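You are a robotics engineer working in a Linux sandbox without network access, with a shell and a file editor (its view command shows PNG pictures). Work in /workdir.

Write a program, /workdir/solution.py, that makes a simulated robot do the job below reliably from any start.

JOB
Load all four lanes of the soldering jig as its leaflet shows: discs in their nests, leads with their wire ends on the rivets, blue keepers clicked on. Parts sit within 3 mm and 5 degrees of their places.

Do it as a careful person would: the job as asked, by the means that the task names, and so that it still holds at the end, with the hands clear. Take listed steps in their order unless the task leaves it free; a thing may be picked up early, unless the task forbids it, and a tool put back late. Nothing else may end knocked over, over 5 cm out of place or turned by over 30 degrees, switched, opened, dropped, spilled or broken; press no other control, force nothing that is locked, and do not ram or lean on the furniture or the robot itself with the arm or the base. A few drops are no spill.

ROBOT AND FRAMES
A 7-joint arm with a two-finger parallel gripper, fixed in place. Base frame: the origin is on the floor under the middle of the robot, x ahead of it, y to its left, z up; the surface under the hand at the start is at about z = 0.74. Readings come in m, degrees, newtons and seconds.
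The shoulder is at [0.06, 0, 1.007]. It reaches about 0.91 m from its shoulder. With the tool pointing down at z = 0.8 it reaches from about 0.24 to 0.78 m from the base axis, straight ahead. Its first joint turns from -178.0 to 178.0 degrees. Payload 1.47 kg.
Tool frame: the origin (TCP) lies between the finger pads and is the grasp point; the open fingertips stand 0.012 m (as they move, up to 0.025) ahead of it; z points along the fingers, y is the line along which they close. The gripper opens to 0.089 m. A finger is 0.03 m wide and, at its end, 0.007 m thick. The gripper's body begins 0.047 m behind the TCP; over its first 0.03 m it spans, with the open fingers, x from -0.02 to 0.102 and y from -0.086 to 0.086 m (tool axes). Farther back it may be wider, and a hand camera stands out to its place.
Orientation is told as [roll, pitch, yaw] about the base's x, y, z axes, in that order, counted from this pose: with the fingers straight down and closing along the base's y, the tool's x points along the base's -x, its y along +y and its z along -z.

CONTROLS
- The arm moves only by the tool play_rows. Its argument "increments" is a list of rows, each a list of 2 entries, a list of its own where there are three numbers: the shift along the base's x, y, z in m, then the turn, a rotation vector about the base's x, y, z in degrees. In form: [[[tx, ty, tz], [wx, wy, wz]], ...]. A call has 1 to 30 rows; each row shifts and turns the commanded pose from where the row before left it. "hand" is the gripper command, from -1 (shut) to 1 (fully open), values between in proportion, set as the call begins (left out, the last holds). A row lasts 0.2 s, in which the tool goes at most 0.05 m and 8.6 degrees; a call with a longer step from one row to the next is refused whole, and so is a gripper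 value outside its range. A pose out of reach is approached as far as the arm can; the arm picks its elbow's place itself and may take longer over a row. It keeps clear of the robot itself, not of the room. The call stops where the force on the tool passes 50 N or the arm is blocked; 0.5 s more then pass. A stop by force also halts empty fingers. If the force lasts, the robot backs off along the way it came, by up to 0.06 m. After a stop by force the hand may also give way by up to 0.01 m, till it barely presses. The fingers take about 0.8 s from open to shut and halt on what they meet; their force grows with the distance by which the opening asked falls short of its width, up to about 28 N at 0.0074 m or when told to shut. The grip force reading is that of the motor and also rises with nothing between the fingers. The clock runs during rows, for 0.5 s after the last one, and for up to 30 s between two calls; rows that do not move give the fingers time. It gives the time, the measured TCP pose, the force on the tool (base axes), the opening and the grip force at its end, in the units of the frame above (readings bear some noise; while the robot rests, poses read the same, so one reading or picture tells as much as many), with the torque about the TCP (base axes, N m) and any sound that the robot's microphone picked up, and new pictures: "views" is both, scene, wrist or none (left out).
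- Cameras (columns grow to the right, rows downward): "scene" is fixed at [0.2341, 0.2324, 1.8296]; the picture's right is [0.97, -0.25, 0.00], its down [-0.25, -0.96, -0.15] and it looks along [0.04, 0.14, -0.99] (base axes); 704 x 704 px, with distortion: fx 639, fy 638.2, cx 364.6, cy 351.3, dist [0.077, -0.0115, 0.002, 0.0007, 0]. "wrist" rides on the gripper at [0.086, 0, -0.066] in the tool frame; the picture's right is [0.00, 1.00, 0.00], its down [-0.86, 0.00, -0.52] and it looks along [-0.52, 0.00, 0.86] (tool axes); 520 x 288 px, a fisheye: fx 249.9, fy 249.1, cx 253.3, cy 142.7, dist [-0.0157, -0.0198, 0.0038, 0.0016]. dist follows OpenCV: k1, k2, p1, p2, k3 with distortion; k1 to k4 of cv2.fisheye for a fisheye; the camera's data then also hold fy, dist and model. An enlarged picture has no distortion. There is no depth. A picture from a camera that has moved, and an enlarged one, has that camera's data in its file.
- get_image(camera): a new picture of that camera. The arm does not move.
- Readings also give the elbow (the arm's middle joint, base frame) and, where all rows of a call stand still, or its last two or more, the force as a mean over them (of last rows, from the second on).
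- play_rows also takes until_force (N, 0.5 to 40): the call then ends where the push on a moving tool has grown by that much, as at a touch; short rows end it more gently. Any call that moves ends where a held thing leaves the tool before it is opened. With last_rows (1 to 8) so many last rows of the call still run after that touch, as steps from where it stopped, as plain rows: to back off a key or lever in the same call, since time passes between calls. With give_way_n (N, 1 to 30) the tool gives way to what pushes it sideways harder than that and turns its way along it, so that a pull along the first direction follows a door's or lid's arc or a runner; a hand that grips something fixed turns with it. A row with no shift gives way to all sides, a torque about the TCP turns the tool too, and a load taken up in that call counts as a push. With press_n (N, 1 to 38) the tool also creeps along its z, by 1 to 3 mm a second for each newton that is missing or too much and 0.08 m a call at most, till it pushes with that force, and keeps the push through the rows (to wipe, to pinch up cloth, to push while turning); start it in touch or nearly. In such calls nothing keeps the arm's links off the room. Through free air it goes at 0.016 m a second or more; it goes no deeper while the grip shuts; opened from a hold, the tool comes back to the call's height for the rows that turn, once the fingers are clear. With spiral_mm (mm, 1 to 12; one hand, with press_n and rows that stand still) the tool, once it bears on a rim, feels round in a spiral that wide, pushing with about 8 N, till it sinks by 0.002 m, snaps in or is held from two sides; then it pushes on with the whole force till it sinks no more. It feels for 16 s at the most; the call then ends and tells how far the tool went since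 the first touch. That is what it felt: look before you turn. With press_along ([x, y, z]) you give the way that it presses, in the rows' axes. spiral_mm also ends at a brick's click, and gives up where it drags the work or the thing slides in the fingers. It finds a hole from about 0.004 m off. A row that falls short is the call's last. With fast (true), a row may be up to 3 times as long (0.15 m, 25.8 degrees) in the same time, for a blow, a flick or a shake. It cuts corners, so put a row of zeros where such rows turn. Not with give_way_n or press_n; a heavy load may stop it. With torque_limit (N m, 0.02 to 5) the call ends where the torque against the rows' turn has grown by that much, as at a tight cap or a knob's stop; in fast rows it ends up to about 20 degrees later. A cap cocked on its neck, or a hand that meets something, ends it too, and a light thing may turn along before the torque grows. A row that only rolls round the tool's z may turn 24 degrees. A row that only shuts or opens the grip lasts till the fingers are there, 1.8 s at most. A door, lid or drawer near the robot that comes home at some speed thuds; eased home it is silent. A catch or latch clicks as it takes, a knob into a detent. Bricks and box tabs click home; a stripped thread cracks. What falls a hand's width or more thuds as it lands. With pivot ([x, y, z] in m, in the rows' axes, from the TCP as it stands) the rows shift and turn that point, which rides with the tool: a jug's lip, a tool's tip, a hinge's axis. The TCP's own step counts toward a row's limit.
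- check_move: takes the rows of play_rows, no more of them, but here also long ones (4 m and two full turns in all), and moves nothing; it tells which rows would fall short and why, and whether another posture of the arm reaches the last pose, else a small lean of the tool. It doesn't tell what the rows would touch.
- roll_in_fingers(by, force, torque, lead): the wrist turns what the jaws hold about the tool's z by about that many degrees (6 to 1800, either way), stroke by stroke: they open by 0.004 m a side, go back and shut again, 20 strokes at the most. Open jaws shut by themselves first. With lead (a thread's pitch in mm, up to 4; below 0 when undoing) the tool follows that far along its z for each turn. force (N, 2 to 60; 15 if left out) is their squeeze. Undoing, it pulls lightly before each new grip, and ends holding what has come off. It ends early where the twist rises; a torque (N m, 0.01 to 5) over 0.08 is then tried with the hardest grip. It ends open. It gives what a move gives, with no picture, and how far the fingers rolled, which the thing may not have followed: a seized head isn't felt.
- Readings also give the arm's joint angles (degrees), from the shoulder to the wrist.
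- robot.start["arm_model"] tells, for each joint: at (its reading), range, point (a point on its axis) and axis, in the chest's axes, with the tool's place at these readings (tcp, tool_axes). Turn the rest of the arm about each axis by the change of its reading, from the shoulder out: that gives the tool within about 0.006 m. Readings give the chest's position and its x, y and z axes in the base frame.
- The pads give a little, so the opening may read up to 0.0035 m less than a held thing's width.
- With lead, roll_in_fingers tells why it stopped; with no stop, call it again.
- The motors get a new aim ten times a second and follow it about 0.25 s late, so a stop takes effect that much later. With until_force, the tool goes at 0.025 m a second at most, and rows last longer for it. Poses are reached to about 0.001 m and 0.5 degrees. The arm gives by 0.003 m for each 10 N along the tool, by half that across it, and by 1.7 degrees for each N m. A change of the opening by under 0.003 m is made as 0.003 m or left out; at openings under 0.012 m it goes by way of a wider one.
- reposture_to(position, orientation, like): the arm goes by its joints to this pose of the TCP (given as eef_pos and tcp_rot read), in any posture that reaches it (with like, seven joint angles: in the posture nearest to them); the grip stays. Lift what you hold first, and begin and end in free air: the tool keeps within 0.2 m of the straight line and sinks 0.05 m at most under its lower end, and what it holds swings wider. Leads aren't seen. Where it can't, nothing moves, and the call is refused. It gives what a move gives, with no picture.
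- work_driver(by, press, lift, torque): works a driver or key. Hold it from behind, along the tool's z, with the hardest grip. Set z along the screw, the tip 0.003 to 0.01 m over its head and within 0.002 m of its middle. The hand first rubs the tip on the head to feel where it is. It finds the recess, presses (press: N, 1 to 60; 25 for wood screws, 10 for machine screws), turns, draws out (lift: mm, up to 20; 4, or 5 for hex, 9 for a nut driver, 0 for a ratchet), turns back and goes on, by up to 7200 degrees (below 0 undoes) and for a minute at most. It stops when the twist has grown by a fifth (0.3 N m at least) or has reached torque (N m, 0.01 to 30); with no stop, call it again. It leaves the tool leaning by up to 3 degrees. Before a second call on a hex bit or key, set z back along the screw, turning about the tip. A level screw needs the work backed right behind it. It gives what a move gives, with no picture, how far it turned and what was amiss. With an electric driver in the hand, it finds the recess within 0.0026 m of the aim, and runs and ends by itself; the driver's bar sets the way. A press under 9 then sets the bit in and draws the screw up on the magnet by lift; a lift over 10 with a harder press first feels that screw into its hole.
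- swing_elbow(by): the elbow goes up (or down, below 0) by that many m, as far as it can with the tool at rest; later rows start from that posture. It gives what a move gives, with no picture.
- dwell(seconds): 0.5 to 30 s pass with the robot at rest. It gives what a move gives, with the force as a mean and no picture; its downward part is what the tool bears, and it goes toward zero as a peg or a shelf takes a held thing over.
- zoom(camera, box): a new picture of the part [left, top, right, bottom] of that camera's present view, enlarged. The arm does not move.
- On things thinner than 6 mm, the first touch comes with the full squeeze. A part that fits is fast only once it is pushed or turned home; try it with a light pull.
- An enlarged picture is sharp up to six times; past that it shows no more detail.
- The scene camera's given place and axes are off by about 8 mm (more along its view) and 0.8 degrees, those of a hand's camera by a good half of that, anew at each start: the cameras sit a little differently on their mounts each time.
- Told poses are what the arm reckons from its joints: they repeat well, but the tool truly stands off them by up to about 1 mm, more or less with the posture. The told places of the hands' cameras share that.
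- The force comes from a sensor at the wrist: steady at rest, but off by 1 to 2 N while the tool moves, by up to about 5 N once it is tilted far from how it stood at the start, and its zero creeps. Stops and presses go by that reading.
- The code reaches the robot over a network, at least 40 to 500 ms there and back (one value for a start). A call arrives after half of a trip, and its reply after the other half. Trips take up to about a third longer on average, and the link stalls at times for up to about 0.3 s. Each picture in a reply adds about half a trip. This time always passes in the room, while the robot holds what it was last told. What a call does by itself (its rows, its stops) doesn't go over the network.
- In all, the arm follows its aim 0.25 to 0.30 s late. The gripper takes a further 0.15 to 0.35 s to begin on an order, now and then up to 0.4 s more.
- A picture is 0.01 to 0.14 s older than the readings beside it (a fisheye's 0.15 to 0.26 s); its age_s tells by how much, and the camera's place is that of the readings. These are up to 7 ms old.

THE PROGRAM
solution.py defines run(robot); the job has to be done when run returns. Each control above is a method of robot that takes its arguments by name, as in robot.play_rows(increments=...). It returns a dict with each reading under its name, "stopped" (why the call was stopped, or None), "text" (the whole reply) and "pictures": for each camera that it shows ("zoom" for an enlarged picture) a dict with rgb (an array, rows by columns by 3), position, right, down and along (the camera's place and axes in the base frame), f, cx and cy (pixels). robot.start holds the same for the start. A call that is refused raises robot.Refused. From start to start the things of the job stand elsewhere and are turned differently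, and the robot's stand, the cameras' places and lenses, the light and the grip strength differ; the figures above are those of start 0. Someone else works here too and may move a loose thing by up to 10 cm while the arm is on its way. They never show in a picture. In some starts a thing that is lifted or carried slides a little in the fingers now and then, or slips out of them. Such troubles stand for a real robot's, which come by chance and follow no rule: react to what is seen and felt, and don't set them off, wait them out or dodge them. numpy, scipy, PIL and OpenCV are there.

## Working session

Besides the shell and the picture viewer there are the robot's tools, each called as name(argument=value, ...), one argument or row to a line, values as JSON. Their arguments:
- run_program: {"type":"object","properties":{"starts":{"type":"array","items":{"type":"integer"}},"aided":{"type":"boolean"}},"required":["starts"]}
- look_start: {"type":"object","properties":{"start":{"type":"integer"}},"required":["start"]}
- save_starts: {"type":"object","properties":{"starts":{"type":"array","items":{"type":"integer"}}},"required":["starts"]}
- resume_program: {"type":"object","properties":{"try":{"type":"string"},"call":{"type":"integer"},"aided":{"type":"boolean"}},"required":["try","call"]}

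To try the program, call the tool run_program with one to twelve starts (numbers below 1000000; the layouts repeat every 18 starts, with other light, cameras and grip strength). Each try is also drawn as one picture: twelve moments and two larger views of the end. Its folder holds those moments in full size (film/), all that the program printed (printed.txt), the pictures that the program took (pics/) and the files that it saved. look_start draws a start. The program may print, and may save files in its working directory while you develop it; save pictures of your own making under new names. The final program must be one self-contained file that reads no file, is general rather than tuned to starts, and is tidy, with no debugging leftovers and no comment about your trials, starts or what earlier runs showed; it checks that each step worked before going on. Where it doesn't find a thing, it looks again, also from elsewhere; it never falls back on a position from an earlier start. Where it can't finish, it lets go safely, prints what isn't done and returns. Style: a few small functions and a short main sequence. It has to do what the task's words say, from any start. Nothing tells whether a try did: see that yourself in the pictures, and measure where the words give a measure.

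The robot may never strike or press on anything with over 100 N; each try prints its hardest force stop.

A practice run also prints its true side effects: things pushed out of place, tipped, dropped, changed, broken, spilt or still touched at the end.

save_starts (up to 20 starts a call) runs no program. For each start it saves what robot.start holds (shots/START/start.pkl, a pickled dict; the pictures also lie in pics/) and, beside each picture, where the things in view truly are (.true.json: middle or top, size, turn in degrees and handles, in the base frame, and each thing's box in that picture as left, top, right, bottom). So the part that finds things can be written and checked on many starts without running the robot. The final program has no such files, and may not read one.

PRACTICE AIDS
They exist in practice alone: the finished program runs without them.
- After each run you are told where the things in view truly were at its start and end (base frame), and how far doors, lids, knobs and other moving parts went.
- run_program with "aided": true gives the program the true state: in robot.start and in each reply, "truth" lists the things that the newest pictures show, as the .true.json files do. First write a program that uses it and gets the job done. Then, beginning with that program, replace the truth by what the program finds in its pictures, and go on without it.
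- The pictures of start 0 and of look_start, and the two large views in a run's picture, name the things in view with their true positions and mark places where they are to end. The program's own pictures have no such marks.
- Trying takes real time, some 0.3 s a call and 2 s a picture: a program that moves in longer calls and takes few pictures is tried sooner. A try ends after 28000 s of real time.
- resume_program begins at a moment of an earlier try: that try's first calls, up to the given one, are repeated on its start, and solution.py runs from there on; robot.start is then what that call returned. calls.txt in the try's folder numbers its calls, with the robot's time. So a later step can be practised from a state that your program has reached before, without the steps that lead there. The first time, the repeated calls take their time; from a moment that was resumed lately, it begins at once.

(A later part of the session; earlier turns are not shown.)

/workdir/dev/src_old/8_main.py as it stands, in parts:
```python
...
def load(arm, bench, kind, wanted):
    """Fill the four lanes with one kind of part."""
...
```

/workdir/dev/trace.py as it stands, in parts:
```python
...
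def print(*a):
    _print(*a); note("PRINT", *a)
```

```bash
cd /workdir; cat src/5_*.py src/6_*.py
```

```text
# ---------------------------------------------------------------- the kinds of part

FIT_FOR_LANES = 2.1  # dearer grasps serve only to move a part aside
TIPPING = 28  # let go at this tilt, a part falls upright


@dataclass(eq=False)
class Grasp:
    pose: np.ndarray  # of the tool, in the part's frame
    width: float
    cost: float


@dataclass(eq=False)
class Kind:
    name: str
    shape: Shape
    template: tuple  # the arguments with which the chart finds it
    heart: tuple  # the point that the template marks
    doubt: tuple  # how far its pose may be off the template's
    focus: tuple  # the point to look at from close by
    slide: tuple  # how far it may have slid in the fingers
    steady: tuple  # how far it may seem to be off in the fingers if it has not slid
    postures: list  # the ways it may lie, about its heart
    seats: list  # its poses in a lane
    tolerance: float  # how far off its seat it may seem to be
    leeway: tuple  # how far along and across the lane its seat is felt for
    catch: float  # from how far off the seat takes it in
    grasps: list


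@dataclass(eq=False)
class Part:
    kind: Kind
    pose: np.ndarray
    lane: float = None  # set once it is known to sit there
    tries: Counter = field(default_factory=Counter)  # by grasp

    @property
    def points(self):
        return place(self.pose, self.kind.shape.cloud)


def grasps(pinch, width, depths, leans=(0,), rolls=(0,), offset=0, cost=0, sides=(0, 180)):
    """Grasps that close along the pinch's y axis and lean towards its x axis, with the camera on either side.

    The fingertips reach past the pinch by one of the depths; the first of each choice is the best.
    """
    return [Grasp(pinch @ turn("y", -lean) @ turn("x", roll) @ DOWN @ shift(-offset, 0, depth - fingertip(width))
                  @ turn("z", side), width,
                  cost + abs(lean - leans[0]) / 20 + abs(roll) / 5 + side / 150 + (depths[0] - depth) / 4)
            for depth, lean, roll, side in product(depths, leans, rolls, sides)]


def disc_kind():
    leans = [27 + lean for lean in spread_out(180, 13)]
    holds = [grasp for offset, cost in ((-3, 0), (9, 2.2))
             for grasp in grasps(shift(18.4, 0, 19.3), 28, [4.5], leans, spread_out(22, 11), offset, cost)]
    return Kind("disc", disc_shape(), template=(disc_score, 45, 16), heart=(0, 0, 4), doubt=(2, 2, 7, 2.5, 2.5, 8),
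                focus=(6, 0, 8), slide=(2, 4, 1, 1.5, 0.7, 1.5), steady=(0, 0, 1, 1, 1, 1), postures=[turn("z", yaw) for yaw in range(0, 360, 20)],
                seats=[shift(85, 0, 22)], tolerance=2.2, leeway=(1.5, 3), catch=1.5, grasps=holds)


def lead_kind():
    holds = []
    for x, width in [(x, 9.2) for x in (80, 65, 95, 50, 110, 125, 35, 140, 160, 25, 195)] + [(-24, 23.5)]:
        cost = abs(x - 78) / 40
        holds += grasps(shift(x), width, [4.5, 3], [0], spread_out(28, 14), cost=cost)
        for end in (0, 180):
            holds += grasps(shift(x) @ turn("z", end), width, [3.5, 2], [15, 28], spread_out(14, 14), -11, cost + 1.5)
    return Kind("lead", lead_shape(), template=(lead_score, 2, 7, 200), heart=(105, 0, 0), doubt=(0, 4, 0.8, 7, 2, 12),
                focus=(40, 0, 0), slide=(0, 2, 0.4, 0, 0.5, 0.4), steady=(0, 0, 1, 0, 1, 0), postures=[np.eye(4)],
                seats=[shift(-185, 0, 30)], tolerance=2.5, leeway=(5, 0), catch=0.9, grasps=holds)


def keeper_kind():
    lying = turn("y", 90)
    holds = [grasp for offset, cost in ((-12, 0), (-14, 0.4))
             for grasp in grasps(shift(z=15) @ lying @ turn("z", 180), 15.8, [5.3, 4], offset=offset, cost=cost)]
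    for end in (0, 180):
        holds += grasps(shift(z=16) @ turn("z", end), 15.8, [4.5], [0, 15, 28], offset=7, sides=[0])
    for z, end, width in ((4.5, 0, 35.8), (4.5, 180, 35.8), (10.4, 90, 20.8), (10.4, 270, 20.8)):
        holds += grasps(shift(2, 0, z) @ lying @ turn("z", end), width, [2.5, 0], [0, 20, 35], offset=-6, cost=2.2)
    postures = [turn("z", yaw) @ inv(lying) for yaw in range(0, 360, 20)] + [turn("z", yaw) for yaw in range(0, 180, 20)]
    return Kind("keeper", keeper_shape(), template=(keeper_score, 360, 6), heart=(0, 0, 8), doubt=(2, 2, 7, 2.5, 2.5, 8),
                focus=(0, 0, 8), slide=(1, 3, 1, 1.5, 0.7, 1.5), steady=(0, 0, 1, 1, 1, 1), postures=postures,
                seats=[shift(z=35), shift(z=35) @ turn("z", 180)], tolerance=3.5, leeway=(1.5, 1.5), catch=1.4, grasps=holds)


KINDS = DISC, LEAD, KEEPER = disc_kind(), lead_kind(), keeper_kind()


def lowered(kind, pose, height):
    """The pose raised or lowered until the part touches this height."""
    return shift(z=height - place(pose, kind.shape.corners)[:, 2].min()) @ pose


def squared(kind, pose):
    """The pose turned about the part's heart, so that its most nearly vertical axis is vertical."""
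    axis = abs(pose[2, :3]).argmax()
    heart = shift(*place(pose, kind.heart))
    return heart @ screw(upright_turn(pose[:3, axis] * np.sign(pose[2, axis]))) @ inv(heart) @ pose


def redness(views, pose):
    """How red the views are along the red wire of a lead at this pose."""
    points = place(pose, np.vstack([np.linspace(a, b, 8) for wire in RED_WIRE for a, b in zip(wire, wire[1:])]))
    reds = [sample(view.colour, view.project(points)[None])[0, view.shows(points), 1] for view in views]
    return np.concatenate([[0], *reds]).mean()


def locate(kind, views, spot, table, *expected):
    """The pose of a part whose heart is near an upright frame; None if the views show no such part there."""
    postures = [posture @ shift(*np.negative(kind.heart)) for posture in kind.postures]
    poses = [refine(kind.shape, views, pose, kind.doubt) for pose in expected]
    poses.append(fit(kind.shape, views, spot, kind.doubt, postures))
    pose = max(poses, key=lambda candidate: likeness(kind.shape, views, candidate))
    flat = lowered(kind, pose if kind is LEAD else squared(kind, pose), table)
    if flat[2, 3] > pose[2, 3] if kind is LEAD else abs(place(flat - pose, kind.shape.corners)).max() < 5:
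        pose = refine(kind.shape, views, flat, (0, 0, 3, 2, 2, 0), (1.5, 1, 0.7))
    if kind is LEAD:
        pose = max(pose, pose @ turn("x", 180), key=lambda either: redness(views, either) + 0.02 * either[2, 2])
    return pose if likeness(kind.shape, views, pose) > 0.33 else None


# ---------------------------------------------------------------- what is on the table

TABLE_HEIGHT = 740
CLUTTER_HEIGHT = 60
# The points of the jig's frame over which the table is surveyed; the later ones serve when something is missing.
STATIONS = ((-10, 170, 0), (-80, -90, 0), (50, -60, 0), (-130, 130, 0), (-140, -190, 0), (20, 290, 0))


class Bench:
    """The jig, the other fixtures by their shapes, the parts, and the lie of the ground between them."""

    def __init__(self, jig, foot):
        self.jig, self.parts = jig, []
        self.fixtures = {JIG: jig, COLUMN: foot @ shift(z=jig[2, 3])}
        self.ground = np.zeros((Chart.SIZE * Chart.CELL,) * 2, np.float32)

    def move_jig(self, pose):
        """Note that the jig has been pushed along the table, with what sits in it."""
        jig = shift(z=self.jig[2, 3] - pose[2, 3]) @ level(pose)
        self.parts = [Part(part.kind, jig @ inv(self.jig) @ part.pose, part.lane) for part in self.parts if part.lane]
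        self.jig = self.fixtures[JIG] = jig

    def things(self, but=None):
        return [(part.kind.shape, part.pose) for part in self.parts if part is not but]

    def terrain(self, margin=4, but=None):
        return Terrain(self.jig, self.ground, [*self.fixtures.items(), *self.things(but)], margin)

    def relief(self, things, margin):
        return Terrain(self.jig, 0 * self.ground, things, margin)

    def loose(self, kind=None):
        return [part for part in self.parts if part.lane is None and kind in (None, part.kind)]

    def empty_lanes(self, kind):
        return [lane for lane in LANES if not any(part.kind is kind and part.lane == lane for part in self.parts)]

    def next_kind(self):
        return next((kind for kind in KINDS if self.empty_lanes(kind)), None)

    def lacks(self, kind):
        return len(self.loose(kind)) < len(self.empty_lanes(kind))

    def is_new(self, kind, pose):
        """Whether a part at this pose is another than those that are known."""
        return all(norm(place(part.pose - pose, kind.heart)) > 12 for part in self.parts if part.kind is kind)


class Terrain:
    """The heights of the ground and of (shape, pose) pairs on it, widened by a margin, in cells of one millimetre."""

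    def __init__(self, jig, ground, things, margin):
        self.jig, self.table, self.heights = jig, jig[2, 3], ground.copy()
        for shape, pose in things:
            points = place(pose, shape.cloud)
            np.maximum.at(self.heights, self.cells(points), np.float32(points[:, 2] - self.table))
        self.heights = cv2.erode(cv2.dilate(self.heights, np.ones((2 * margin + 5,) * 2)), np.ones((5, 5)))

    def cells(self, points):
        cells = np.round(place(inv(self.jig), points)[:, 1::-1]).astype(int) + len(self.heights) // 2
        return tuple(np.clip(cells, 0, len(self.heights) - 1).T)

    def under(self, points):
        return self.heights[self.cells(points)]

    def gap(self, points):
        return (points[:, 2] - self.table - self.under(points)).min()


def station(arm, jig, point):
    """A reachable pose from which the camera overlooks the table around a point of the jig's frame."""
    for lean, distance in ((28, 520), (22, 500), (38, 520), (14, 470), (50, 520)):
        pose = arm.facing(place(jig, point), frame(jig[:3, :3], 0) @ turn("y", -lean) @ DOWN, distance, -9)
        if arm.chain.solve(pose) is not None:
            return pose
    raise Trouble("the arm cannot overlook the table")


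def panorama(arm):
    return [arm.zoom(left, 0, 200) for left in (63, 243)]


def spot_jig(views, origin):
    """The jig's pose, if the views show it on the table around a frame."""
    for spot in Chart(views, origin @ shift(z=PLATE_TOP)).find(jig_score, 3):
        jig = fit(JIG, views, spot @ shift(z=-PLATE_TOP), (0.5, 0.5, 1, 3, 3, 9))
        if likeness(JIG, views, jig) > 0.27:
            return jig
    return None


def find_jig(arm):
    """Look for the jig from above, first where the scene camera points; gives its rough pose and a view of it."""
    scene = camera_pose(arm.robot.start["pictures"]["scene"])
    azimuth, radius = arm.chain.polar(scene @ shift(z=(TABLE_HEIGHT - scene[2, 3]) / scene[2, 2]))[:2]
    arm.go([shift(z=max(TABLE_HEIGHT + 340 - arm.aim[2, 3], 0)) @ arm.aim])
    for swing, radius in [(0, max(radius, 400)), *product(spread_out(120, 30), (420, 580))]:
        guess = arm.chain.unpolar([np.clip(azimuth + swing, -160, 160), radius, TABLE_HEIGHT, 0, 0, 0]) @ DOWN
        arm.reposture(station(arm, guess, (0, 0, 0)))
        arm.grip(FULL_OPENING)
        views = panorama(arm)
        if (jig := spot_jig(views, guess)) is not None:
            return jig, views[0]
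    raise Trouble("the jig was not found")


def reconcile(told_mount, jig, sightings):
    """The camera's mount and the level jig that best agree with (tool pose, jig pose seen by the camera) pairs."""
    marks = box((-200, 80), (-80, 80), (20,))

    def poses(values):
        return told_mount @ screw(values[:3], values[3:6]), level(jig) @ screw((0, 0, values[6]), values[7:])

    def misses(values):
        mount, pose = poses(values)
        return np.r_[np.ravel([place(tool @ mount @ seen - pose, marks) for tool, seen in sightings]),
                     values[:3] / 0.6, values[3:6] / 10]

    return poses(least_squares(misses, np.zeros(10), loss="soft_l1").x)


def calibrate(arm, jig, view):
    """Work out how the camera truly sits on the hand by seeing the jig from several sides; gives the bench."""
    sightings = [(view.tool, inv(view.camera) @ jig)]
    outward = bearing((jig - arm.chain.foot)[:3, 3])
    for twist, lean in ((75, 25), (0, 0), (-75, 25), (-40, 0), (40, 25), (90, 0), (-90, 0)):
        pose = arm.facing(place(jig, (-70, 0, 0)), turn("z", outward + twist) @ turn("y", -lean) @ DOWN, 290, -8)
        terrain = Bench(level(jig), arm.chain.foot).terrain()
        if arm.route(pose, terrain):
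            arm.travel(pose, terrain)
            view = arm.zoom(109, 0, 288)
            seen = fit(JIG, [view], level(jig), (0.5, 0.5, 0.6, 5, 5, 6))
            if likeness(JIG, [view], seen) > 0.25:
                sightings.append((view.tool, inv(view.camera) @ seen))
                arm.mount, jig = reconcile(arm.told_mount, jig, sightings)
        if len(sightings) == 4:
            return Bench(jig, arm.chain.foot)
    raise Trouble("the jig could not be measured")


def candidates(bench, chart, views, kind):
    """Poses at which the views show a kind of part, in the chart's best places or in its seats; the clearest first."""
    seats = [bench.jig @ shift(y=lane) @ kind.seats[0] @ shift(*kind.heart) for lane in bench.empty_lanes(kind)]
    doubtful = []
    for spot in chart.find(*kind.template) + seats:
        if (pose := locate(kind, views, spot, bench.jig[2, 3])) is not None:
            if likeness(kind.shape, views, pose) > 0.5:
                yield pose
            else:
                doubtful.append(pose)
    yield from sorted(doubtful, key=lambda pose: -likeness(kind.shape, views, pose))


def take_stock(bench, views):
    """Add to the bench what the views of the table show; the newest ones come first."""
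    origin = bench.jig @ shift(z=PLATE_TOP)
    for spot in Chart(views, origin).find(leaflet_score, 3):
        bench.fixtures[LEAFLET] = spot @ shift(z=-PLATE_TOP)
    chart = Chart(views, origin, [(LEAFLET, bench.fixtures[LEAFLET])] if LEAFLET in bench.fixtures else [])
    chart.erase(JIG, bench.jig, ("other", "brown"))
    for spot in chart.find(rest_score, 3):
        bench.fixtures[REST] = fit(REST, views[:4], spot @ shift(z=-PLATE_TOP), (0, 0, 1, 3, 3, 0))
        chart.erase(REST, bench.fixtures[REST], ("other",))
    for part in bench.parts:
        chart.erase(part.kind.shape, part.pose)
    for kind in (LEAD, KEEPER, DISC):
        poses = candidates(bench, chart, views[:4], kind)
        while bench.lacks(kind) and (pose := next(poses, None)) is not None:
            if bench.is_new(kind, pose):
                bench.parts.append(Part(kind, pose))
                chart.erase(kind.shape, pose)
    clutter = cv2.morphologyEx(chart.layers["other"], cv2.MORPH_OPEN, np.ones((9, 9)))
    brink = 1 - cv2.erode(np.float32(chart.top), np.ones((25, 25)))
    bench.ground = np.kron(np.where(clutter, CLUTTER_HEIGHT, -brink / 2), np.ones((Chart.CELL,) * 2, np.float32))


def overlook(arm, bench, point):
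    """Views of the table from one of the stations, set right by the jig that they show."""
    arm.travel(station(arm, bench.jig, point), bench.terrain())
    views = panorama(arm)
    seen = refine(JIG, views, bench.jig, (0.15, 0.15, 0.3, 2, 2, 1))
    if likeness(JIG, views, seen) < 0.2:
        if (seen := spot_jig(views, bench.jig)) is None:
            return views
        bench.move_jig(seen)
    for view in views:
        view.camera = bench.jig @ inv(seen) @ view.camera
    return views


def survey(arm, bench):
    """Find the loose parts afresh, from more places while something is missing, and see that the rest are in place."""
    arm.grip(FULL_OPENING)
    views = overlook(arm, bench, STATIONS[0])
    views = overlook(arm, bench, STATIONS[1]) + views
    known = bench.loose()
    bench.parts = [part for part in bench.parts
                   if part.lane is not None or likeness(part.kind.shape, views, part.pose) > 0.42]
    for part in bench.parts:
        bare = any(part.lane in bench.empty_lanes(kind) for kind in KINDS[:KINDS.index(part.kind)])
        if bare or likeness(part.kind.shape, views, part.pose) < 0.15:
            part.lane = None
    take_stock(bench, views)
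    for point in STATIONS[2:]:
        if LEAFLET not in bench.fixtures or any(bench.lacks(kind) for kind in (LEAD, bench.next_kind() or LEAD)):
            views = overlook(arm, bench, point) + views
            take_stock(bench, views)
    for part, before in product(bench.loose(), known):
        if part.kind is before.kind and apart(part.pose, before.pose)[0] < 15:
            part.tries = before.tries
    if LEAFLET not in bench.fixtures:
        raise Trouble("the leaflet was not found")
```

```bash
cd /workdir; cat src/7_*.py src/8_*.py
```

```text
# ---------------------------------------------------------------- choosing the next move

# How far the fingers open beyond a part's width, and how far they keep from other things: roomy, or else tight.
FITS = ((14, 4), (8, 1), (4, 0))


@dataclass
class Move:
    """A part to be taken to a lane, or else to a better place, where it will then settle."""
    part: Part
    grasp: Grasp
    opening: float
    goal: np.ndarray
    settled: np.ndarray
    lane: float = None


@lru_cache(maxsize=None)
def hand_cloud(width, opening):
    return np.vstack([HAND.cloud, fingers(round(width)).cloud, fingers(round(opening)).cloud])


class Planner:
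    """Finds moves for one part, with a given play of the fingers and margin to other things."""

    def __init__(self, arm, bench, part, play, margin):
        self.chain, self.bench, self.part, self.play = arm.chain, bench, part, play
        self.terrain = bench.terrain(margin, but=part)
        self.others = [(other.kind.shape, other.pose) for other in bench.loose() if other is not part]

    def allows(self, pose, grasp):
        """Whether the hand can come down on the part at this pose, and shut and open there."""
        tool = pose @ grasp.pose
        return (tool[2, 2] < -0.4 and abs(self.chain.polar(tool)[3]) < 35
                and self.terrain.gap(place(tool, hand_cloud(grasp.width, grasp.width + self.play))) > 0.3
                and all(self.chain.solve(shift(z=rise) @ tool, slack=3) is not None for rise in (0, 70)))

    def covered(self):
        """Whether a loose part lies on the part."""
        points = self.part.points
        return (self.bench.relief(self.others, 1).under(points) > points[:, 2] - self.terrain.table + 9).any()

    def grasps(self, dearest=np.inf):
        part = self.part
        ranked = sorted(part.kind.grasps, key=lambda grasp: grasp.cost + part.tries[grasp] / 2
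                        + abs(self.chain.polar(part.pose @ grasp.pose)[5]) / 1000)
        return (grasp for grasp in ranked if grasp.cost < dearest and self.allows(part.pose, grasp))

    def to_lane(self):
        part, jig = self.part, self.bench.jig
        lanes = sorted(self.bench.empty_lanes(part.kind), key=lambda y: -abs(y - (inv(jig) @ part.pose)[1, 3]))
        seats = [(lane, jig @ shift(y=lane) @ seat) for lane, seat in product(lanes, part.kind.seats)]
        taken = self.bench.relief(self.others, 6)
        seats = [(lane, seat) for lane, seat in seats if not taken.under(place(seat, part.kind.shape.cloud)).any()]
        for grasp in self.grasps(FIT_FOR_LANES) if seats else ():
            for lane, seat in sorted(seats, key=lambda item: abs(self.chain.polar(item[1] @ grasp.pose)[5]) > 90):
                if self.allows(seat, grasp):
                    return Move(part, grasp, grasp.width + self.play, seat, seat, lane)

    def free_places(self, axes):
        """Poses with these axes, seen from the arm's foot, in which the part touches the bare table; the best first."""
        kind = self.part.kind
        poses = self.spots @ lowered(kind, axes @ shift(*np.negative(kind.heart)), 0)
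        points = place(poses, kind.shape.cloud[::len(kind.shape.cloud) // 150])
        return poses[~self.floor.under(points.reshape(-1, 3)).reshape(len(poses), -1).any(1)]

    @cached_property
    def floor(self):
        return self.bench.terrain(14, but=self.part)

    @cached_property
    def spots(self):
        spots = np.array([self.chain.foot @ turn("z", azimuth) @ shift(radius, 0, self.floor.table)
                          for azimuth, radius in product(range(-165, 166, 3), range(400, 680, 25))])
        points = spots[:, :3, 3]
        costs = (norm(points - self.part.pose[:3, 3], axis=1) / 2 + RANDOM.uniform(0, 30, len(spots))
                 + abs(norm(points[:, :2] - self.chain.foot[:2, 3], axis=1) - 540))
        return np.array([spots[k] for k in costs.argsort() if not self.floor.under(points[[k]])])

    def aside(self, grasps):
        """A move to a free place where the part is easy to take again, upright if that can be managed."""
        part = self.part
        resting = frame(squared(part.kind, part.pose)[:3, :3], 0)
        slant = inv(screw(upright_turn(resting[:3, 2])) @ resting) @ resting
        slants = [(slant, slant)]
        if tilt(slant[:3, 2]) > 45:
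            slants.insert(0, (between(np.eye(4), slant, TIPPING / tilt(slant[:3, 2])), np.eye(4)))
        handy = [grasp for grasp in part.kind.grasps if grasp.cost < 0.7]
        for (released, settled), grasp in product(slants, grasps):
            def awkwardness(heading):
                *_, sideways, inward, twist = self.chain.polar(self.spots[0] @ heading @ released @ grasp.pose)
                return abs(sideways) + max(inward, 0) + abs(twist) / 20

            for heading in sorted((turn("z", angle) for angle in range(0, 360, 20)), key=awkwardness)[:12]:
                for goal in self.free_places(heading @ released)[:25]:
                    after = lowered(part.kind, goal @ inv(released) @ settled, self.floor.table)
                    if self.allows(goal, grasp) and any(self.allows(after, again) for again in handy):
                        return Move(part, grasp, grasp.width + self.play, goal, after)


def plan(arm, bench, kind, parts):
    """The next move towards filling the lanes with this kind: straight there, or else by way of a better place."""
    def planners(chosen):
        for sizes, part in product(FITS, sorted(chosen, key=lambda part: part.tries.total())):
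            planner = Planner(arm, bench, part, *sizes)
            if not planner.covered():
                yield planner

    own = [part for part in parts if part.kind is kind]
    for planner in planners(own):
        if move := planner.to_lane():
            return move
    seats = bench.relief([(kind.shape, bench.jig @ shift(y=y) @ kind.seats[0]) for y in bench.empty_lanes(kind)], 20)
    fellows = bench.relief([(kind.shape, part.pose) for part in bench.loose(kind)], 30)
    for chosen in ([part for part in parts if seats.under(part.points).any()], own,
                   [part for part in parts if part not in own and fellows.under(part.points).any()]):
        for planner in planners(chosen):
            if move := planner.aside(list(islice(planner.grasps(), 6))):
                return move
    raise Trouble(f"no {kind.name} can be taken to a lane")


# ---------------------------------------------------------------- handling the parts

def jig_as_seen(bench, views):
    return refine(JIG, views, bench.jig, (0.1, 0.1, 0.2, 1, 1, 0.4), (2, 1.5, 1, 0.7))


def surroundings(shape, poses, margin):
    return np.vstack([place(pose, shape.corners) + side for pose in poses for side in box(*[(-margin, margin)] * 3)])


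def examine(arm, bench, part, tool):
    """Measure a part closely from two places, with the hand turned about as it is to hold it; gives the views."""
    target, terrain, views = place(part.pose, part.kind.focus), bench.terrain(), []
    overhead = turn("z", bearing(target - arm.chain.foot[:3, 3])) @ turn("y", -31) @ DOWN
    sides = np.roll((0, 65, -65), part.tries.total())
    for axes, distance, side in product((frame(tool[:3, :3], 0), overhead), (175, 240), sides):
        pose = arm.facing(target, axes, distance, -5) @ shift(y=side)
        if len(views) < 2 and arm.route(pose, terrain):
            arm.travel(pose, terrain)
            views.append(arm.look(surroundings(part.kind.shape, [part.pose], 12)))
            views[-1].covers += bench.things(but=part)
    spot = level(part.pose, part.kind.heart)
    pose = locate(part.kind, views, spot, bench.jig[2, 3], part.pose) if len(views) == 2 else None
    if pose is None:
        part.tries[None] += 1
        raise Trouble(f"the {part.kind.name} is not where it was")
    part.pose = pose
    for view in views:
        view.covers.append((part.kind.shape, pose))
    return views


def pick(arm, bench, move):
    part, tool = move.part, move.part.pose @ move.grasp.pose
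    arm.grip(move.opening)
    arm.travel(shift(z=22) @ tool, bench.terrain(1, but=part))
    if not arm.follow([tool], step=5, until_force=4) and arm.pose[2, 3] > tool[2, 3] + 1.5:
        raise Trouble(f"the fingers met something on their way to the {part.kind.name}")
    arm.grip(0)
    if abs(arm.opening - move.grasp.width) > 2:
        arm.grip(move.opening)
        raise Trouble(f"the fingers did not shut squarely on the {part.kind.name}")
    arm.load, arm.hold = part, inv(arm.pose) @ part.pose
    arm.hold[1, 3] -= (arm.hold @ move.grasp.pose)[1, 3]
    arm.go([shift(z=20) @ arm.aim], step=10)


def measure_hold(arm, bench, goal):
    """See how the part sits in the fingers; gives the view."""
    kind = arm.load.kind
    view = arm.look(surroundings(kind.shape, [arm.pose @ arm.hold, goal], 10))
    guess = view.tool @ arm.hold
    spot = level(guess, place(inv(arm.hold), (0, 0, fingertip(arm.opening) - 4)))
    steady = refine(kind.shape, [view], guess, kind.steady)
    slid = fit(kind.shape, [view], spot, kind.slide, [inv(spot) @ guess])
    pose = slid if likeness(kind.shape, [view], slid) > 1.5 * likeness(kind.shape, [view], steady) else steady
    note("  steady", _pp(steady, guess), "%.2f" % likeness(kind.shape, [view], steady), "slid", _pp(slid, guess), "%.2f" % likeness(kind.shape, [view], slid))
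    if likeness(kind.shape, [view], pose) < 0.25:
        raise Trouble(f"the {kind.name} has turned in the fingers")
    arm.hold = inv(view.tool) @ pose
    view.covers += [(kind.shape, pose), *bench.things(but=arm.load)]
    return view


def lower(arm, tool):
    """Bring the held part down until it touches."""
    arm.go([shift(z=17) @ tool] * 2, step=5)
    arm.follow([shift(z=-2) @ tool], step=2.5, until_force=3)


def insert(arm, seat):
    """Feel the held part into its seat, each time at the nearest place not yet tried; a keeper round about its pins."""
    kind = arm.load.kind
    nudges = sorted(product(*(spread_out(reach, 0.5) for reach in kind.leeway)), key=norm)
    too_high = (seat @ inv(arm.hold))[2, 3] + kind.tolerance + 1.2
    for _ in range(12):
        lower(arm, seat @ shift(*nudges[0]) @ inv(arm.hold))
        met = np.clip((inv(seat) @ arm.pose @ arm.hold)[:2, 3], np.negative(kind.leeway), kind.leeway)
        note("  lower", nudges[0][0], nudges[0][1], (inv(seat) @ arm.pose @ arm.hold)[:3, 3])
        if kind is KEEPER and arm.pose[2, 3] > too_high:
            arm.wait(5, press_n=12, spiral_mm=3)
            note("  spiral", (inv(seat) @ arm.pose @ arm.hold)[:3, 3])
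        if arm.pose[2, 3] < too_high:
            return
        arm.go([shift(z=6) @ arm.aim], step=5)
        if not (nudges := [nudge for nudge in nudges if norm(nudge - met) > kind.catch]):
            break
    raise Trouble(f"the {kind.name} did not go into its place")


def put(arm, bench, move):
    part, terrain = move.part, bench.terrain(1, but=move.part)
    arm.travel(shift(z=20) @ move.goal @ inv(arm.hold), terrain, gently=True)
    if move.lane is None:
        lower(arm, move.goal @ inv(arm.hold))
    else:
        view = measure_hold(arm, bench, move.goal)
        tool = move.goal @ inv(arm.hold)
        if terrain.gap(place(tool, hand_cloud(move.grasp.width, move.opening))) < -3 or arm.chain.solve(tool) is None:
            raise Trouble(f"the {part.kind.name} has slid too far in the fingers")
        insert(arm, jig_as_seen(bench, [view]) @ inv(bench.jig) @ move.goal)
    arm.load, part.pose = None, move.settled
    arm.grip(move.opening)
    arm.follow([shift(z=25) @ arm.aim], step=12)


def click_on(arm, bench, seat):
    """Press on a keeper's knob with the shut fingers; tells whether it was heard to click or is felt to be down."""
    terrain, top = bench.terrain(1), seat @ shift(z=KNOB_TOP + fingertip(0))
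    arm.grip(0)
    tools = sorted((top @ turn("z", end) @ DOWN for end in (0, 180)), key=lambda pose: abs(arm.chain.polar(pose)[5]))
    tool = next((pose for pose in tools if arm.route(shift(z=10) @ pose, terrain)), tools[0])
    arm.travel(shift(z=10) @ tool, terrain)
    arm.follow([shift(z=-3) @ tool], step=4, until_force=4)
    note("  touch %.1f" % (arm.pose - tool)[2, 3], arm.reading["ft_force"])
    arm.wait(8, press_n=32)
    note("  press %.1f" % (arm.pose - tool)[2, 3], arm.reading["ft_force"])
    home = "snap" in str(arm.reading.get("heard")) or abs(arm.pose[2, 3] - tool[2, 3] + 1) < 1.8
    arm.follow([shift(z=25) @ tool], step=12)
    return home


def secure(arm, bench, part, views):
    """Tells whether a part that was just examined sits in a lane; if so, a keeper is clicked on, and the lane noted."""
    kind, jig = part.kind, jig_as_seen(bench, views)
    middle = shift(*kind.shape.middle)
    for lane, seat in product(bench.empty_lanes(kind), kind.seats):
        seat = shift(y=lane) @ seat
        off, askew = apart(part.pose @ middle, jig @ seat @ middle)
        if off < 20 and askew < 90: note(" seat", _pp(part.pose @ middle, jig @ seat @ middle))
        if off < kind.tolerance and askew < 4 and (kind is not KEEPER or click_on(arm, bench, jig @ seat)):
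            part.pose, part.lane = bench.jig @ seat, lane
            return True
    return False


def advance(arm, bench, kind):
    """Make one move towards filling the lanes with this kind of part."""
    move = plan(arm, bench, kind, bench.loose())
    part = move.part
    views = examine(arm, bench, part, part.pose @ move.grasp.pose)
    if part.kind is kind and secure(arm, bench, part, views):
        return
    move = plan(arm, bench, kind, [part])
    part.tries[move.grasp] += 1
    pick(arm, bench, move)
    put(arm, bench, move)
    if move.lane is not None and not secure(arm, bench, part, examine(arm, bench, part, move.goal @ move.grasp.pose)):
        raise Trouble(f"the {kind.name} does not sit in its place")


def let_go(arm, bench):
    """Set down what the fingers still hold, on the bare table if that can be reached, and rise."""
    part = arm.load
    if part:
        grasp, part.pose = Grasp(inv(arm.hold), arm.opening, 0), arm.pose @ arm.hold
        with suppress(Trouble, arm.robot.Refused):
            if move := Planner(arm, bench, part, *FITS[0]).aside([grasp]):
                arm.travel(shift(z=25) @ move.goal @ grasp.pose, bench.terrain(1, but=part), gently=True)
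        with suppress(Trouble, arm.robot.Refused):
            arm.follow([shift(z=-80) @ arm.aim], step=5, until_force=3)
            arm.load = None
            arm.grip(arm.opening + 14)
    with suppress(Trouble, arm.robot.Refused):
        arm.follow([shift(z=40) @ arm.aim], step=15)


def load_lanes(arm, bench):
    """Load kind after kind, looking over the table after each kind and after each trouble, until all is in place."""
    setbacks = 0
    for _ in range(40):
        try:
            survey(arm, bench)
            if not (kind := bench.next_kind()):
                return
            for _ in range(12):
                if bench.empty_lanes(kind):
                    advance(arm, bench, kind)
                    setbacks = 0
        except (Trouble, arm.robot.Refused) as trouble:
            print(f"Setback: {trouble}.")
            let_go(arm, bench)
            if (setbacks := setbacks + 1) == 7:
                return


def run(robot):
    arm = Arm(robot)
    try:
        bench = calibrate(arm, *find_jig(arm))
    except (Trouble, robot.Refused) as trouble:
        return print(f"Nothing is loaded: {trouble}.")
    load_lanes(arm, bench)
    missing = [f"{len(bench.empty_lanes(kind))} {kind.name}(s)" for kind in KINDS if bench.empty_lanes(kind)]
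    print(f"Not loaded: {', '.join(missing)}." if missing else "All four lanes are loaded.")
```

```bash
cd /workdir; ls dev runs; cat dev/build.sh dev/hook.py dev/save_bench.py dev/trace.py dev/final_truth.py dev/lib.py
```

```text
dev:
M4.npy
a.png
b.png
ba1.py
base.py
bench0.pkl
bench1.pkl
bench10.pkl
bench11.pkl
bench12.pkl
bench13.pkl
bench14.pkl
bench15.pkl
bench16.pkl
bench17.pkl
bench2.pkl
bench3.pkl
bench4.pkl
bench5.pkl
bench6.pkl
bench7.pkl
bench8.pkl
bench9.pkl
build.sh
cache.py
cal.pkl
calls.py
ctx.sh
e1.py
e2.py
e3.py
final_truth.py
geo.py
geo2.py
grip_view.py
hook.py
j2.py
joints.py
k1.py
k2.py
leadcases.pkl
lib.py
log.sh
lowers.py
m0.png
m1.png
m2.png
m3.png
m4.png
mont.py
p1.py
p2.py
p3.py
p4.py
q1.py
q10.py
q2.py
q3.py
q4.py
q5.py
q6.py
q7.py
q8.py
q9.py
reloc.py
save_bench.py
sheet.py
showshots.py
src_016
src_018
src_old
stats.py
stats2.py
sub.py
t0.py
t1.py
t2.py
t3.py
t4.py
t5.py
t_post.py
tile.py
trace.py
v0.py
v1.py
v2.py
v3.py
v4.py
v4b.py
v5.py
v6.py
v7.py
vis.py

runs:
002_start1
003_start4
004_start4
005_start4
006_start4
008_start4
009_start4
010_start0
010_start1
010_start11
010_start13
010_start15
010_start2
010_start3
010_start5
010_start6
010_start7
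010_start8
010_start9
011_start0
011_start1
011_start2
011_start3
011_start4
011_start5
011_start6
011_start9
012_start10
012_start11
012_start12
012_start13
012_start14
012_start15
012_start16
012_start17
012_start7
012_start8
013_start14
013_start7
014_start11
014_start14
014_start17
014_start7
015_start7
016_start0
016_start11
016_start14
016_start17
016_start2
016_start5
016_start7
016_start9
017_start19
017_start20
017_start21
017_start22
017_start23
017_start24
017_start26
017_start28
017_start30
017_start31
017_start33
017_start34
018_start38
018_start45
018_start48
018_start51
#!/bin/bash
# build.sh [extra.py ...]  : development build (with recorder)
cd /workdir; cat src/[1-9]_*.py "$@" dev/hook.py > solution.py; python3 -m py_compile solution.py && wc -l solution.py


# ---- development recorder
import pickle as _pickle, time as _time, traceback as _tb
_run = run
LOG = []
def note(*a):
    open("log.txt", "a").write("%6.1f " % _T[0] + " ".join(str(x) for x in a) + "\n")
_T = [0.0]
class _Rec:
    def __init__(s, r): s.r, s.start, s.Refused = r, r.start, r.Refused; LOG.append(("start", {}, s.slim(r.start)))
    def slim(s, v): return {**v, "pictures": {k: {**p, "rgb": None} for k, p in v.get("pictures", {}).items()}}
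    def __getattr__(s, n):
        def f(**k):
            v = getattr(s.r, n)(**k); LOG.append((n, k, s.slim(v))); _T[0] = v.get("time_s", _T[0])
            if v.get("stopped") or v.get("heard"): note("  call", len(LOG) - 1, n, {a: b for a, b in k.items() if a != "increments"}, str(v.get("stopped"))[:40], v.get("eef_pos"), v.get("ft_force"), v.get("heard"))
            return v
        return f
def run(robot):
    np.set_printoptions(precision=1, suppress=True, linewidth=200)
    t = _time.process_time()
    try: _run(_Rec(robot))
    except Exception: print(_tb.format_exc()[-900:])
    finally:
        _pickle.dump(LOG, open("calls.pkl", "wb")); print("sim %.0f cpu %.0f calls %d pics %d" % (_T[0], _time.process_time() - t, len(LOG), sum(c[0] == "zoom" for c in LOG)))


def save_bench(arm, bench, name="bench.pkl"):
    import pickle
    start = {**arm.robot.start, "pictures": {"wrist": arm.robot.start["pictures"]["wrist"]}}
    pickle.dump(dict(start=start, mount=arm.mount, jig=bench.jig, ground=bench.ground, leaflet=bench.fixtures.get(LEAFLET), rest=bench.fixtures.get(REST),
                     parts=[(p.kind.name, p.pose) for p in bench.parts]), open(name, "wb"))


# ---- development tracing
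def _pp(pose, ref=None):
    if ref is not None: pose = inv(ref) @ pose
    return "%s %s" % (pose[:3, 3].round(1), turn_vector(pose).round(1))
def _wrap(name, before=None, after=None):
    f = globals()[name]
    def g(*a, **k):
        s = before(*a, **k) if before else None
        r = f(*a, **k)
        if after: after(s, r, *a, **k)
        return r
    globals()[name] = g
def _desc(s, m, arm, b, kind, parts):
    t = m.part.pose @ m.grasp.pose; g = m.goal @ m.grasp.pose
    if len(parts) == 1: note("MOVE %s c%.1f o%d lane %s pick %s put %s from %s to %s" % (m.part.kind.name, m.grasp.cost, m.opening - m.grasp.width, m.lane, arm.chain.polar(t).round().astype(int)[[1, 3, 4, 5]], arm.chain.polar(g).round().astype(int)[[1, 3, 4, 5]], (inv(b.jig) @ m.part.pose)[:3, 3].astype(int), (inv(b.jig) @ m.settled)[:2, 3].astype(int)))
_wrap("plan", None, _desc)
LOCS = []
def _loc(s, r, kind, views, spot, table, *exp):
    names = {k.shape: k.name for k in KINDS}
    LOCS.append(dict(call=len(LOG) - 1, kind=kind.name, spot=spot, table=table, exp=exp, pose=r, views=[(v.call, v.camera, [(names[c], p) for c, p in v.covers[1:]]) for v in views]))
    _pickle.dump(LOCS, open("locs.pkl", "wb"))
    if exp: note(" examine #%d" % (len(LOG) - 1), kind.name, *(["none"] if r is None else [_pp(r, exp[0]), "like %.2f" % likeness(kind.shape, views, r)]))
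_wrap("locate", None, _loc)
_zoom = Arm.zoom
def _z(self, *a):
    v = _zoom(self, *a); v.call = len(LOG) - 1; return v
Arm.zoom = _z
_wrap("take_stock", lambda b, v: note(" stock", ["%s%.2f" % (p.kind.name[0], likeness(p.kind.shape, v[:4], p.pose)) for p in b.parts]), lambda s, r, b, v: note(" stock", ["%s%.2f" % (p.kind.name[0], likeness(p.kind.shape, v[:4], p.pose)) for p in b.loose()]))
_wrap("pick", None, lambda s, r, arm, b, m: note(" picked w %.1f" % arm.opening, _pp(arm.hold @ m.grasp.pose)))
_wrap("measure_hold", lambda arm, b, g: arm.hold, lambda s, v, arm, b, g: note(" hold #%d" % (len(LOG) - 1), _pp(arm.hold, s), "w %.1f" % arm.opening))
_wrap("jig_as_seen", None, lambda s, r, b, v: note(" jig", _pp(r, b.jig)))
_wrap("survey", None, lambda s, r, arm, b: (note("SURVEY #%d" % (len(LOG) - 1), "".join(p.kind.name[0].upper() if p.lane else p.kind.name[0] for p in b.parts)), save_bench(arm, b, "bench_%03d.pkl" % len(LOG))))
_print = print
def print(*a):
    _print(*a); note("PRINT", *a)


_run0 = run
def run(robot):
    _run0(robot)
    t = robot.get_image(camera="scene").get("truth")
    t = t["things"] if isinstance(t, dict) else t
    if t: print("tilts", {k: [x["tilt"] for x in t if x["name"].endswith(k)] for k in ("disc", "lead", "keeper")})
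import glob,pickle,json,sys,time,re
sys.path.insert(0,'/workdir/dev')
from tile import tile
exec(''.join(open(f).read() for f in sorted(glob.glob('/workdir/src/[1-9]_*.py'))))
np.set_printoptions(precision=2,suppress=True,linewidth=170)
def draw(view,rgb,things,count=900):
    im=(255*(rgb[:,:,::-1]/255.)**.8).astype('uint8').copy()
    for shape,pose,col in things:
        P,_,_=view.outline(shape,pose,count)
        for u in view.project(P): im[int(round(u[1])),int(round(u[0]))]=col
    return im
import os
def load_run(folder):
    folder=folder if folder.startswith('/') else '/workdir/runs/'+folder
    L=pickle.load(open(folder+'/calls.pkl','rb')); files=iter(sorted(glob.glob(folder+'/pics/*_zoom.png')))
    L[0][2]['pictures']['wrist']['rgb']=np.zeros((288,520,3),'uint8')
    for n,k,v in L:
        if n=='zoom': v['pictures']['zoom']['file']=next(files)
    return L
def picture(v):
    p=dict(v['pictures']['zoom']); p['rgb']=cv2.imread(p['file'])[:,:,::-1].copy(); return p
class Replay:
    Refused=ValueError
    def __init__(s,folder): s.L=load_run(folder); s.start=s.L[0][2]; s.i=0
    def __getattr__(s,n):
        def f(**k):
            s.i+=1; m,_,v=s.L[s.i]; assert m==n,(s.i,m,n)
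            return {**v,'pictures':{'zoom':picture(v)}} if n=='zoom' else v
        return f
def views_of(L,mount=None):
    """call number -> view, with .rgb"""
    class R: start=L[0][2]
    a=Arm(R); out={}; w=89
    for i,(n,k,v) in enumerate(L):
        w=1000*v.get('width',w/1000)
        if n=='zoom':
            p=picture(v); out[i]=View(p,camera_pose(p)@inv(a.told_mount),a.told_mount if mount is None else mount,w); out[i].rgb=p['rgb']
    return a,out
def truth(n): return json.load(open(f'/workdir/shots/{n}/pics/000_scene.true.json'))['things']
def bench_of(n):
    d=pickle.load(open(f'/workdir/dev/bench{n}.pkl','rb'))
    class R: start=d['start']
    a=Arm(R); a.mount=d['mount']; b=Bench(d['jig'],a.chain.foot); b.ground=d['ground']; b.fixtures[LEAFLET]=d['leaflet']
    if d['rest'] is not None: b.fixtures[REST]=d['rest']
    b.parts=[Part({k.name:k for k in (DISC,LEAD,KEEPER)}[k],p) for k,p in d['parts']]
    for p in b.parts:
        flat=lowered(p.kind,p.pose if p.kind is LEAD else squared(p.kind,p.pose),b.jig[2,3])
        if p.kind is not LEAD or flat[2,3]>p.pose[2,3]: p.pose=flat
    return a,b
def hmap(b):
    h=b.terrain(1).heights; im=cv2.applyColorMap(np.uint8(np.clip(h*3+30,0,255)*(h>=0)),cv2.COLORMAP_TURBO); return np.rot90(im[::-1][60:1060,200:900][::-1],1)[:,::-1].copy()
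def pic(run,call):
    return f'/workdir/runs/{run}/pics/%03d_zoom.png'%call
KN={k.name:k for k in KINDS}
_runs={}
def loc_case(run,entry):
    """views of a recorded locate call"""
    if run not in _runs: _runs[run]=load_run(run)
    L=_runs[run]; views=[]
    class R: start=L[0][2]
    a=Arm(R)
    for call,camera,covers in entry['views']:
        p=picture(L[call][2]); w=next(1000*L[i][2]['width'] for i in range(call,-1,-1) if 'width' in L[i][2])
        v=View(p,camera_pose(p)@inv(a.told_mount),a.told_mount,w); v.camera=camera; v.rgb=p['rgb']; v.covers+=[(KN[n].shape,q) for n,q in covers]; views.append(v)
    return views
def locs(run): return pickle.load(open(f'/workdir/runs/{run}/locs.pkl','rb'))
def show_loc(run,call,extra=()):
    e=[e for e in locs(run) if e['call']==call][-1]; V=loc_case(run,e); k=KN[e['kind']]
    T=[(k.shape,p,(0,255,255)) for p in e['exp']]+([(k.shape,e['pose'],(0,255,0))] if e['pose'] is not None else [])
    print(run,call,k.name,'exp',[round(likeness(k.shape,V,p),2) for p in e['exp']],'found',None if e['pose'] is None else round(likeness(k.shape,V,e['pose']),2))
    return [draw(v,v.rgb,T,500) for v in V]
def raw(run,call):
    if run not in _runs: _runs[run]=load_run(run)
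    L=_runs[run]
    while L[call][0]!='zoom': call-=1
    return cv2.imread(L[call][2]['pictures']['zoom']['file'])
def bench_at(run,call):
    d=pickle.load(open(f'/workdir/runs/{run}/bench_%03d.pkl'%call,'rb'))
    class R: start=d['start']
    a=Arm(R); a.mount=d['mount']; b=Bench(d['jig'],a.chain.foot); b.ground=d['ground']
    if d['leaflet'] is not None: b.fixtures[LEAFLET]=d['leaflet']
    if d['rest'] is not None: b.fixtures[REST]=d['rest']
    b.parts=[Part(KN[k],p) for k,p in d['parts']]
    return a,b
def survey_views(run,call,mount,jig,n=4):
    """the n station views up to this call, newest pair first"""
    if run not in _runs: _runs[run]=load_run(run)
    L=_runs[run]
    class R: start=L[0][2]
    a=Arm(R); idx=[i for i in range(call+1) if L[i][0]=='zoom'][-n:]; out=[]
    for pair in (idx[k:k+2] for k in range(0,n,2)):
        V=[]
        for i in pair:
            p=picture(L[i][2]); v=View(p,camera_pose(p)@inv(a.told_mount),mount,89); v.rgb=p['rgb']; V.append(v)
        seen=refine(JIG,V,jig,(0.15,0.15,0.3,2,2,1))
        for v in V: v.camera=jig@inv(seen)@v.camera
        out=V+out
    return out
def seated(b):
    for p in b.parts:
        for y in LANES:
            for s in p.kind.seats:
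                if apart(p.pose,b.jig@shift(y=y)@s)[0]<0.01: p.lane=y
_bench_at=bench_at
def bench_at(run,call):
    a,b=_bench_at(run,call); seated(b); return a,b
def truths(v,b,name=''):
    t=v.get('truth') or []; t=t['things'] if isinstance(t,dict) else t
    return [(x['name'].split()[-1],place(inv(b.jig),1000*np.array(x['centre'])).round().astype(int).tolist(),int(wrap(x['yaw']-bearing(b.jig[:3,0]))),x['tilt']) for x in t if x['name'].endswith(name)]
```

```bash
cd /workdir; for r in runs/01[2-8]_*; do n=$(grep -c "left the tool" $r/log.txt 2>/dev/null); if [ "$n" != "0" ] && [ -n "$n" ]; then echo "== $r"; grep -B3 "left the tool" $r/log.txt | grep -E "MOVE|left the" | cut -c1-170; fi; done; cat dev/q10.py; cat dev/sub.py; python3 -c "
import json; t=json.load(open('/workdir/shots/3/pics/000_scene.true.json'))['things']; print(t[0]); print(t[5]); print([x['name'] for x in t])"
```

```text
== runs/013_start14
  79.3   call 32 play_rows {'until_force': 3} stopped in row 5: the held thing left the tool; the commanded pose is now the measured one None
== runs/014_start14
 563.3 MOVE keeper c0.0 o14 lane 78 pick [ 556    0    0 -179] put [538   0   0 -13] from [ -29 -269    0] to [ 0 77]
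 585.0 PRINT Trying again: the arm was stopped (stopped in row 17: the held thing left the tool; the commanded pose is now the measured one).
 614.5 MOVE keeper c0.0 o14 lane 78 pick [ 550    0    0 -134] put [538   0   0 -13] from [  -3 -184    0] to [ 0 77]
 631.6 PRINT Trying again: the arm was stopped (stopped in row 12: the held thing left the tool; the commanded pose is now the measured one).
 843.5 MOVE keeper c0.0 o14 lane -26 pick [ 527    0    0 -180] put [523   0   0  -2] from [ -45 -232    0] to [  0 -26]
 863.0 PRINT Trying again: the arm was stopped (stopped in row 7: the held thing left the tool; the commanded pose is now the measured one).
exec(open('/workdir/dev/lib.py').read())
def ups(n): 
    z=np.linspace(1,-1,n); a=np.arange(n)*2.39996; return np.c_[np.sqrt(1-z*z)*np.cos(a),np.sqrt(1-z*z)*np.sin(a),z]
r='018_start48'; E=[e for e in locs(r) if e['exp'] and e['pose'] is None][:4]
a,b=bench_at(r,122); print(truths(load_run(r)[E[0]['call']][2],b,'disc'))
P=[turn('z',y)@screw(upright_turn(u))@shift(0,0,-4) for u in ups(40) for y in range(0,360,30)]
ims=[]
for ST in (((1,1,8),(0.7,1,4),(0.4,1,2),(0.2,1,1)),((1,3,30),(0.7,2,10),(0.4,1.3,4),(0.2,1,1)),((1,2,30),(0.7,1.5,10),(0.4,1,4),(0.2,1,1)),((1,1,30),(0.7,1,10),(0.4,1,4),(0.2,1,1))):
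    STAGES=ST; out=[]
    for e in E:
        V=loc_case(r,e); t=time.time(); p=fit(DISC.shape,V,e['spot'],(9,9,9,3,3,8),P)
        out.append('%.2f t%d %s %.0fs'%(likeness(DISC.shape,V,p),tilt(p[:3,2]),place(inv(b.jig)@p,(3,0,10)).round().astype(int),time.time()-t))
        if ST[0][1]==3: ims+=[draw(v,v.rgb,[(DISC.shape,p,(0,255,255))],700) for v in V]
    print(ST[0],out)
tile(ims,4,'/workdir/dev/a.png',0.55)
def sub(f,a,b,n=1):
    f='/workdir/'+f if '/' in f else __import__('glob').glob('/workdir/src/%s_*.py'%f)[0]
    s=open(f).read(); assert a in s,(f,a); open(f,'w').write(s.replace(a,b) if n==0 else s.replace(a,b,n))
{'name': 'black holder disc', 'centre': [0.428, -0.315, 0.751], 'size': [0.032, 0.028, 0.021], 'yaw': -26.0, 'tilt': 0, 'foot_top_z': [0.74, 0.761], 'box': [479, 460, 499, 478]}
{'name': 'straight holder lead', 'centre': [0.402, 0.115, 0.766], 'size': [0.023, 0.315, 0.02], 'yaw': -88.0, 'tilt': 0, 'foot_top_z': [0.756, 0.776], 'box': [291, 248, 371, 315]}
['black holder disc', 'straight holder lead', 'black holder disc', 'straight holder lead', 'black holder disc', 'straight holder lead', 'black holder disc', 'straight holder lead', 'blue keeper', 'blue keeper', 'blue keeper', 'blue keeper', 'lead rest']
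```

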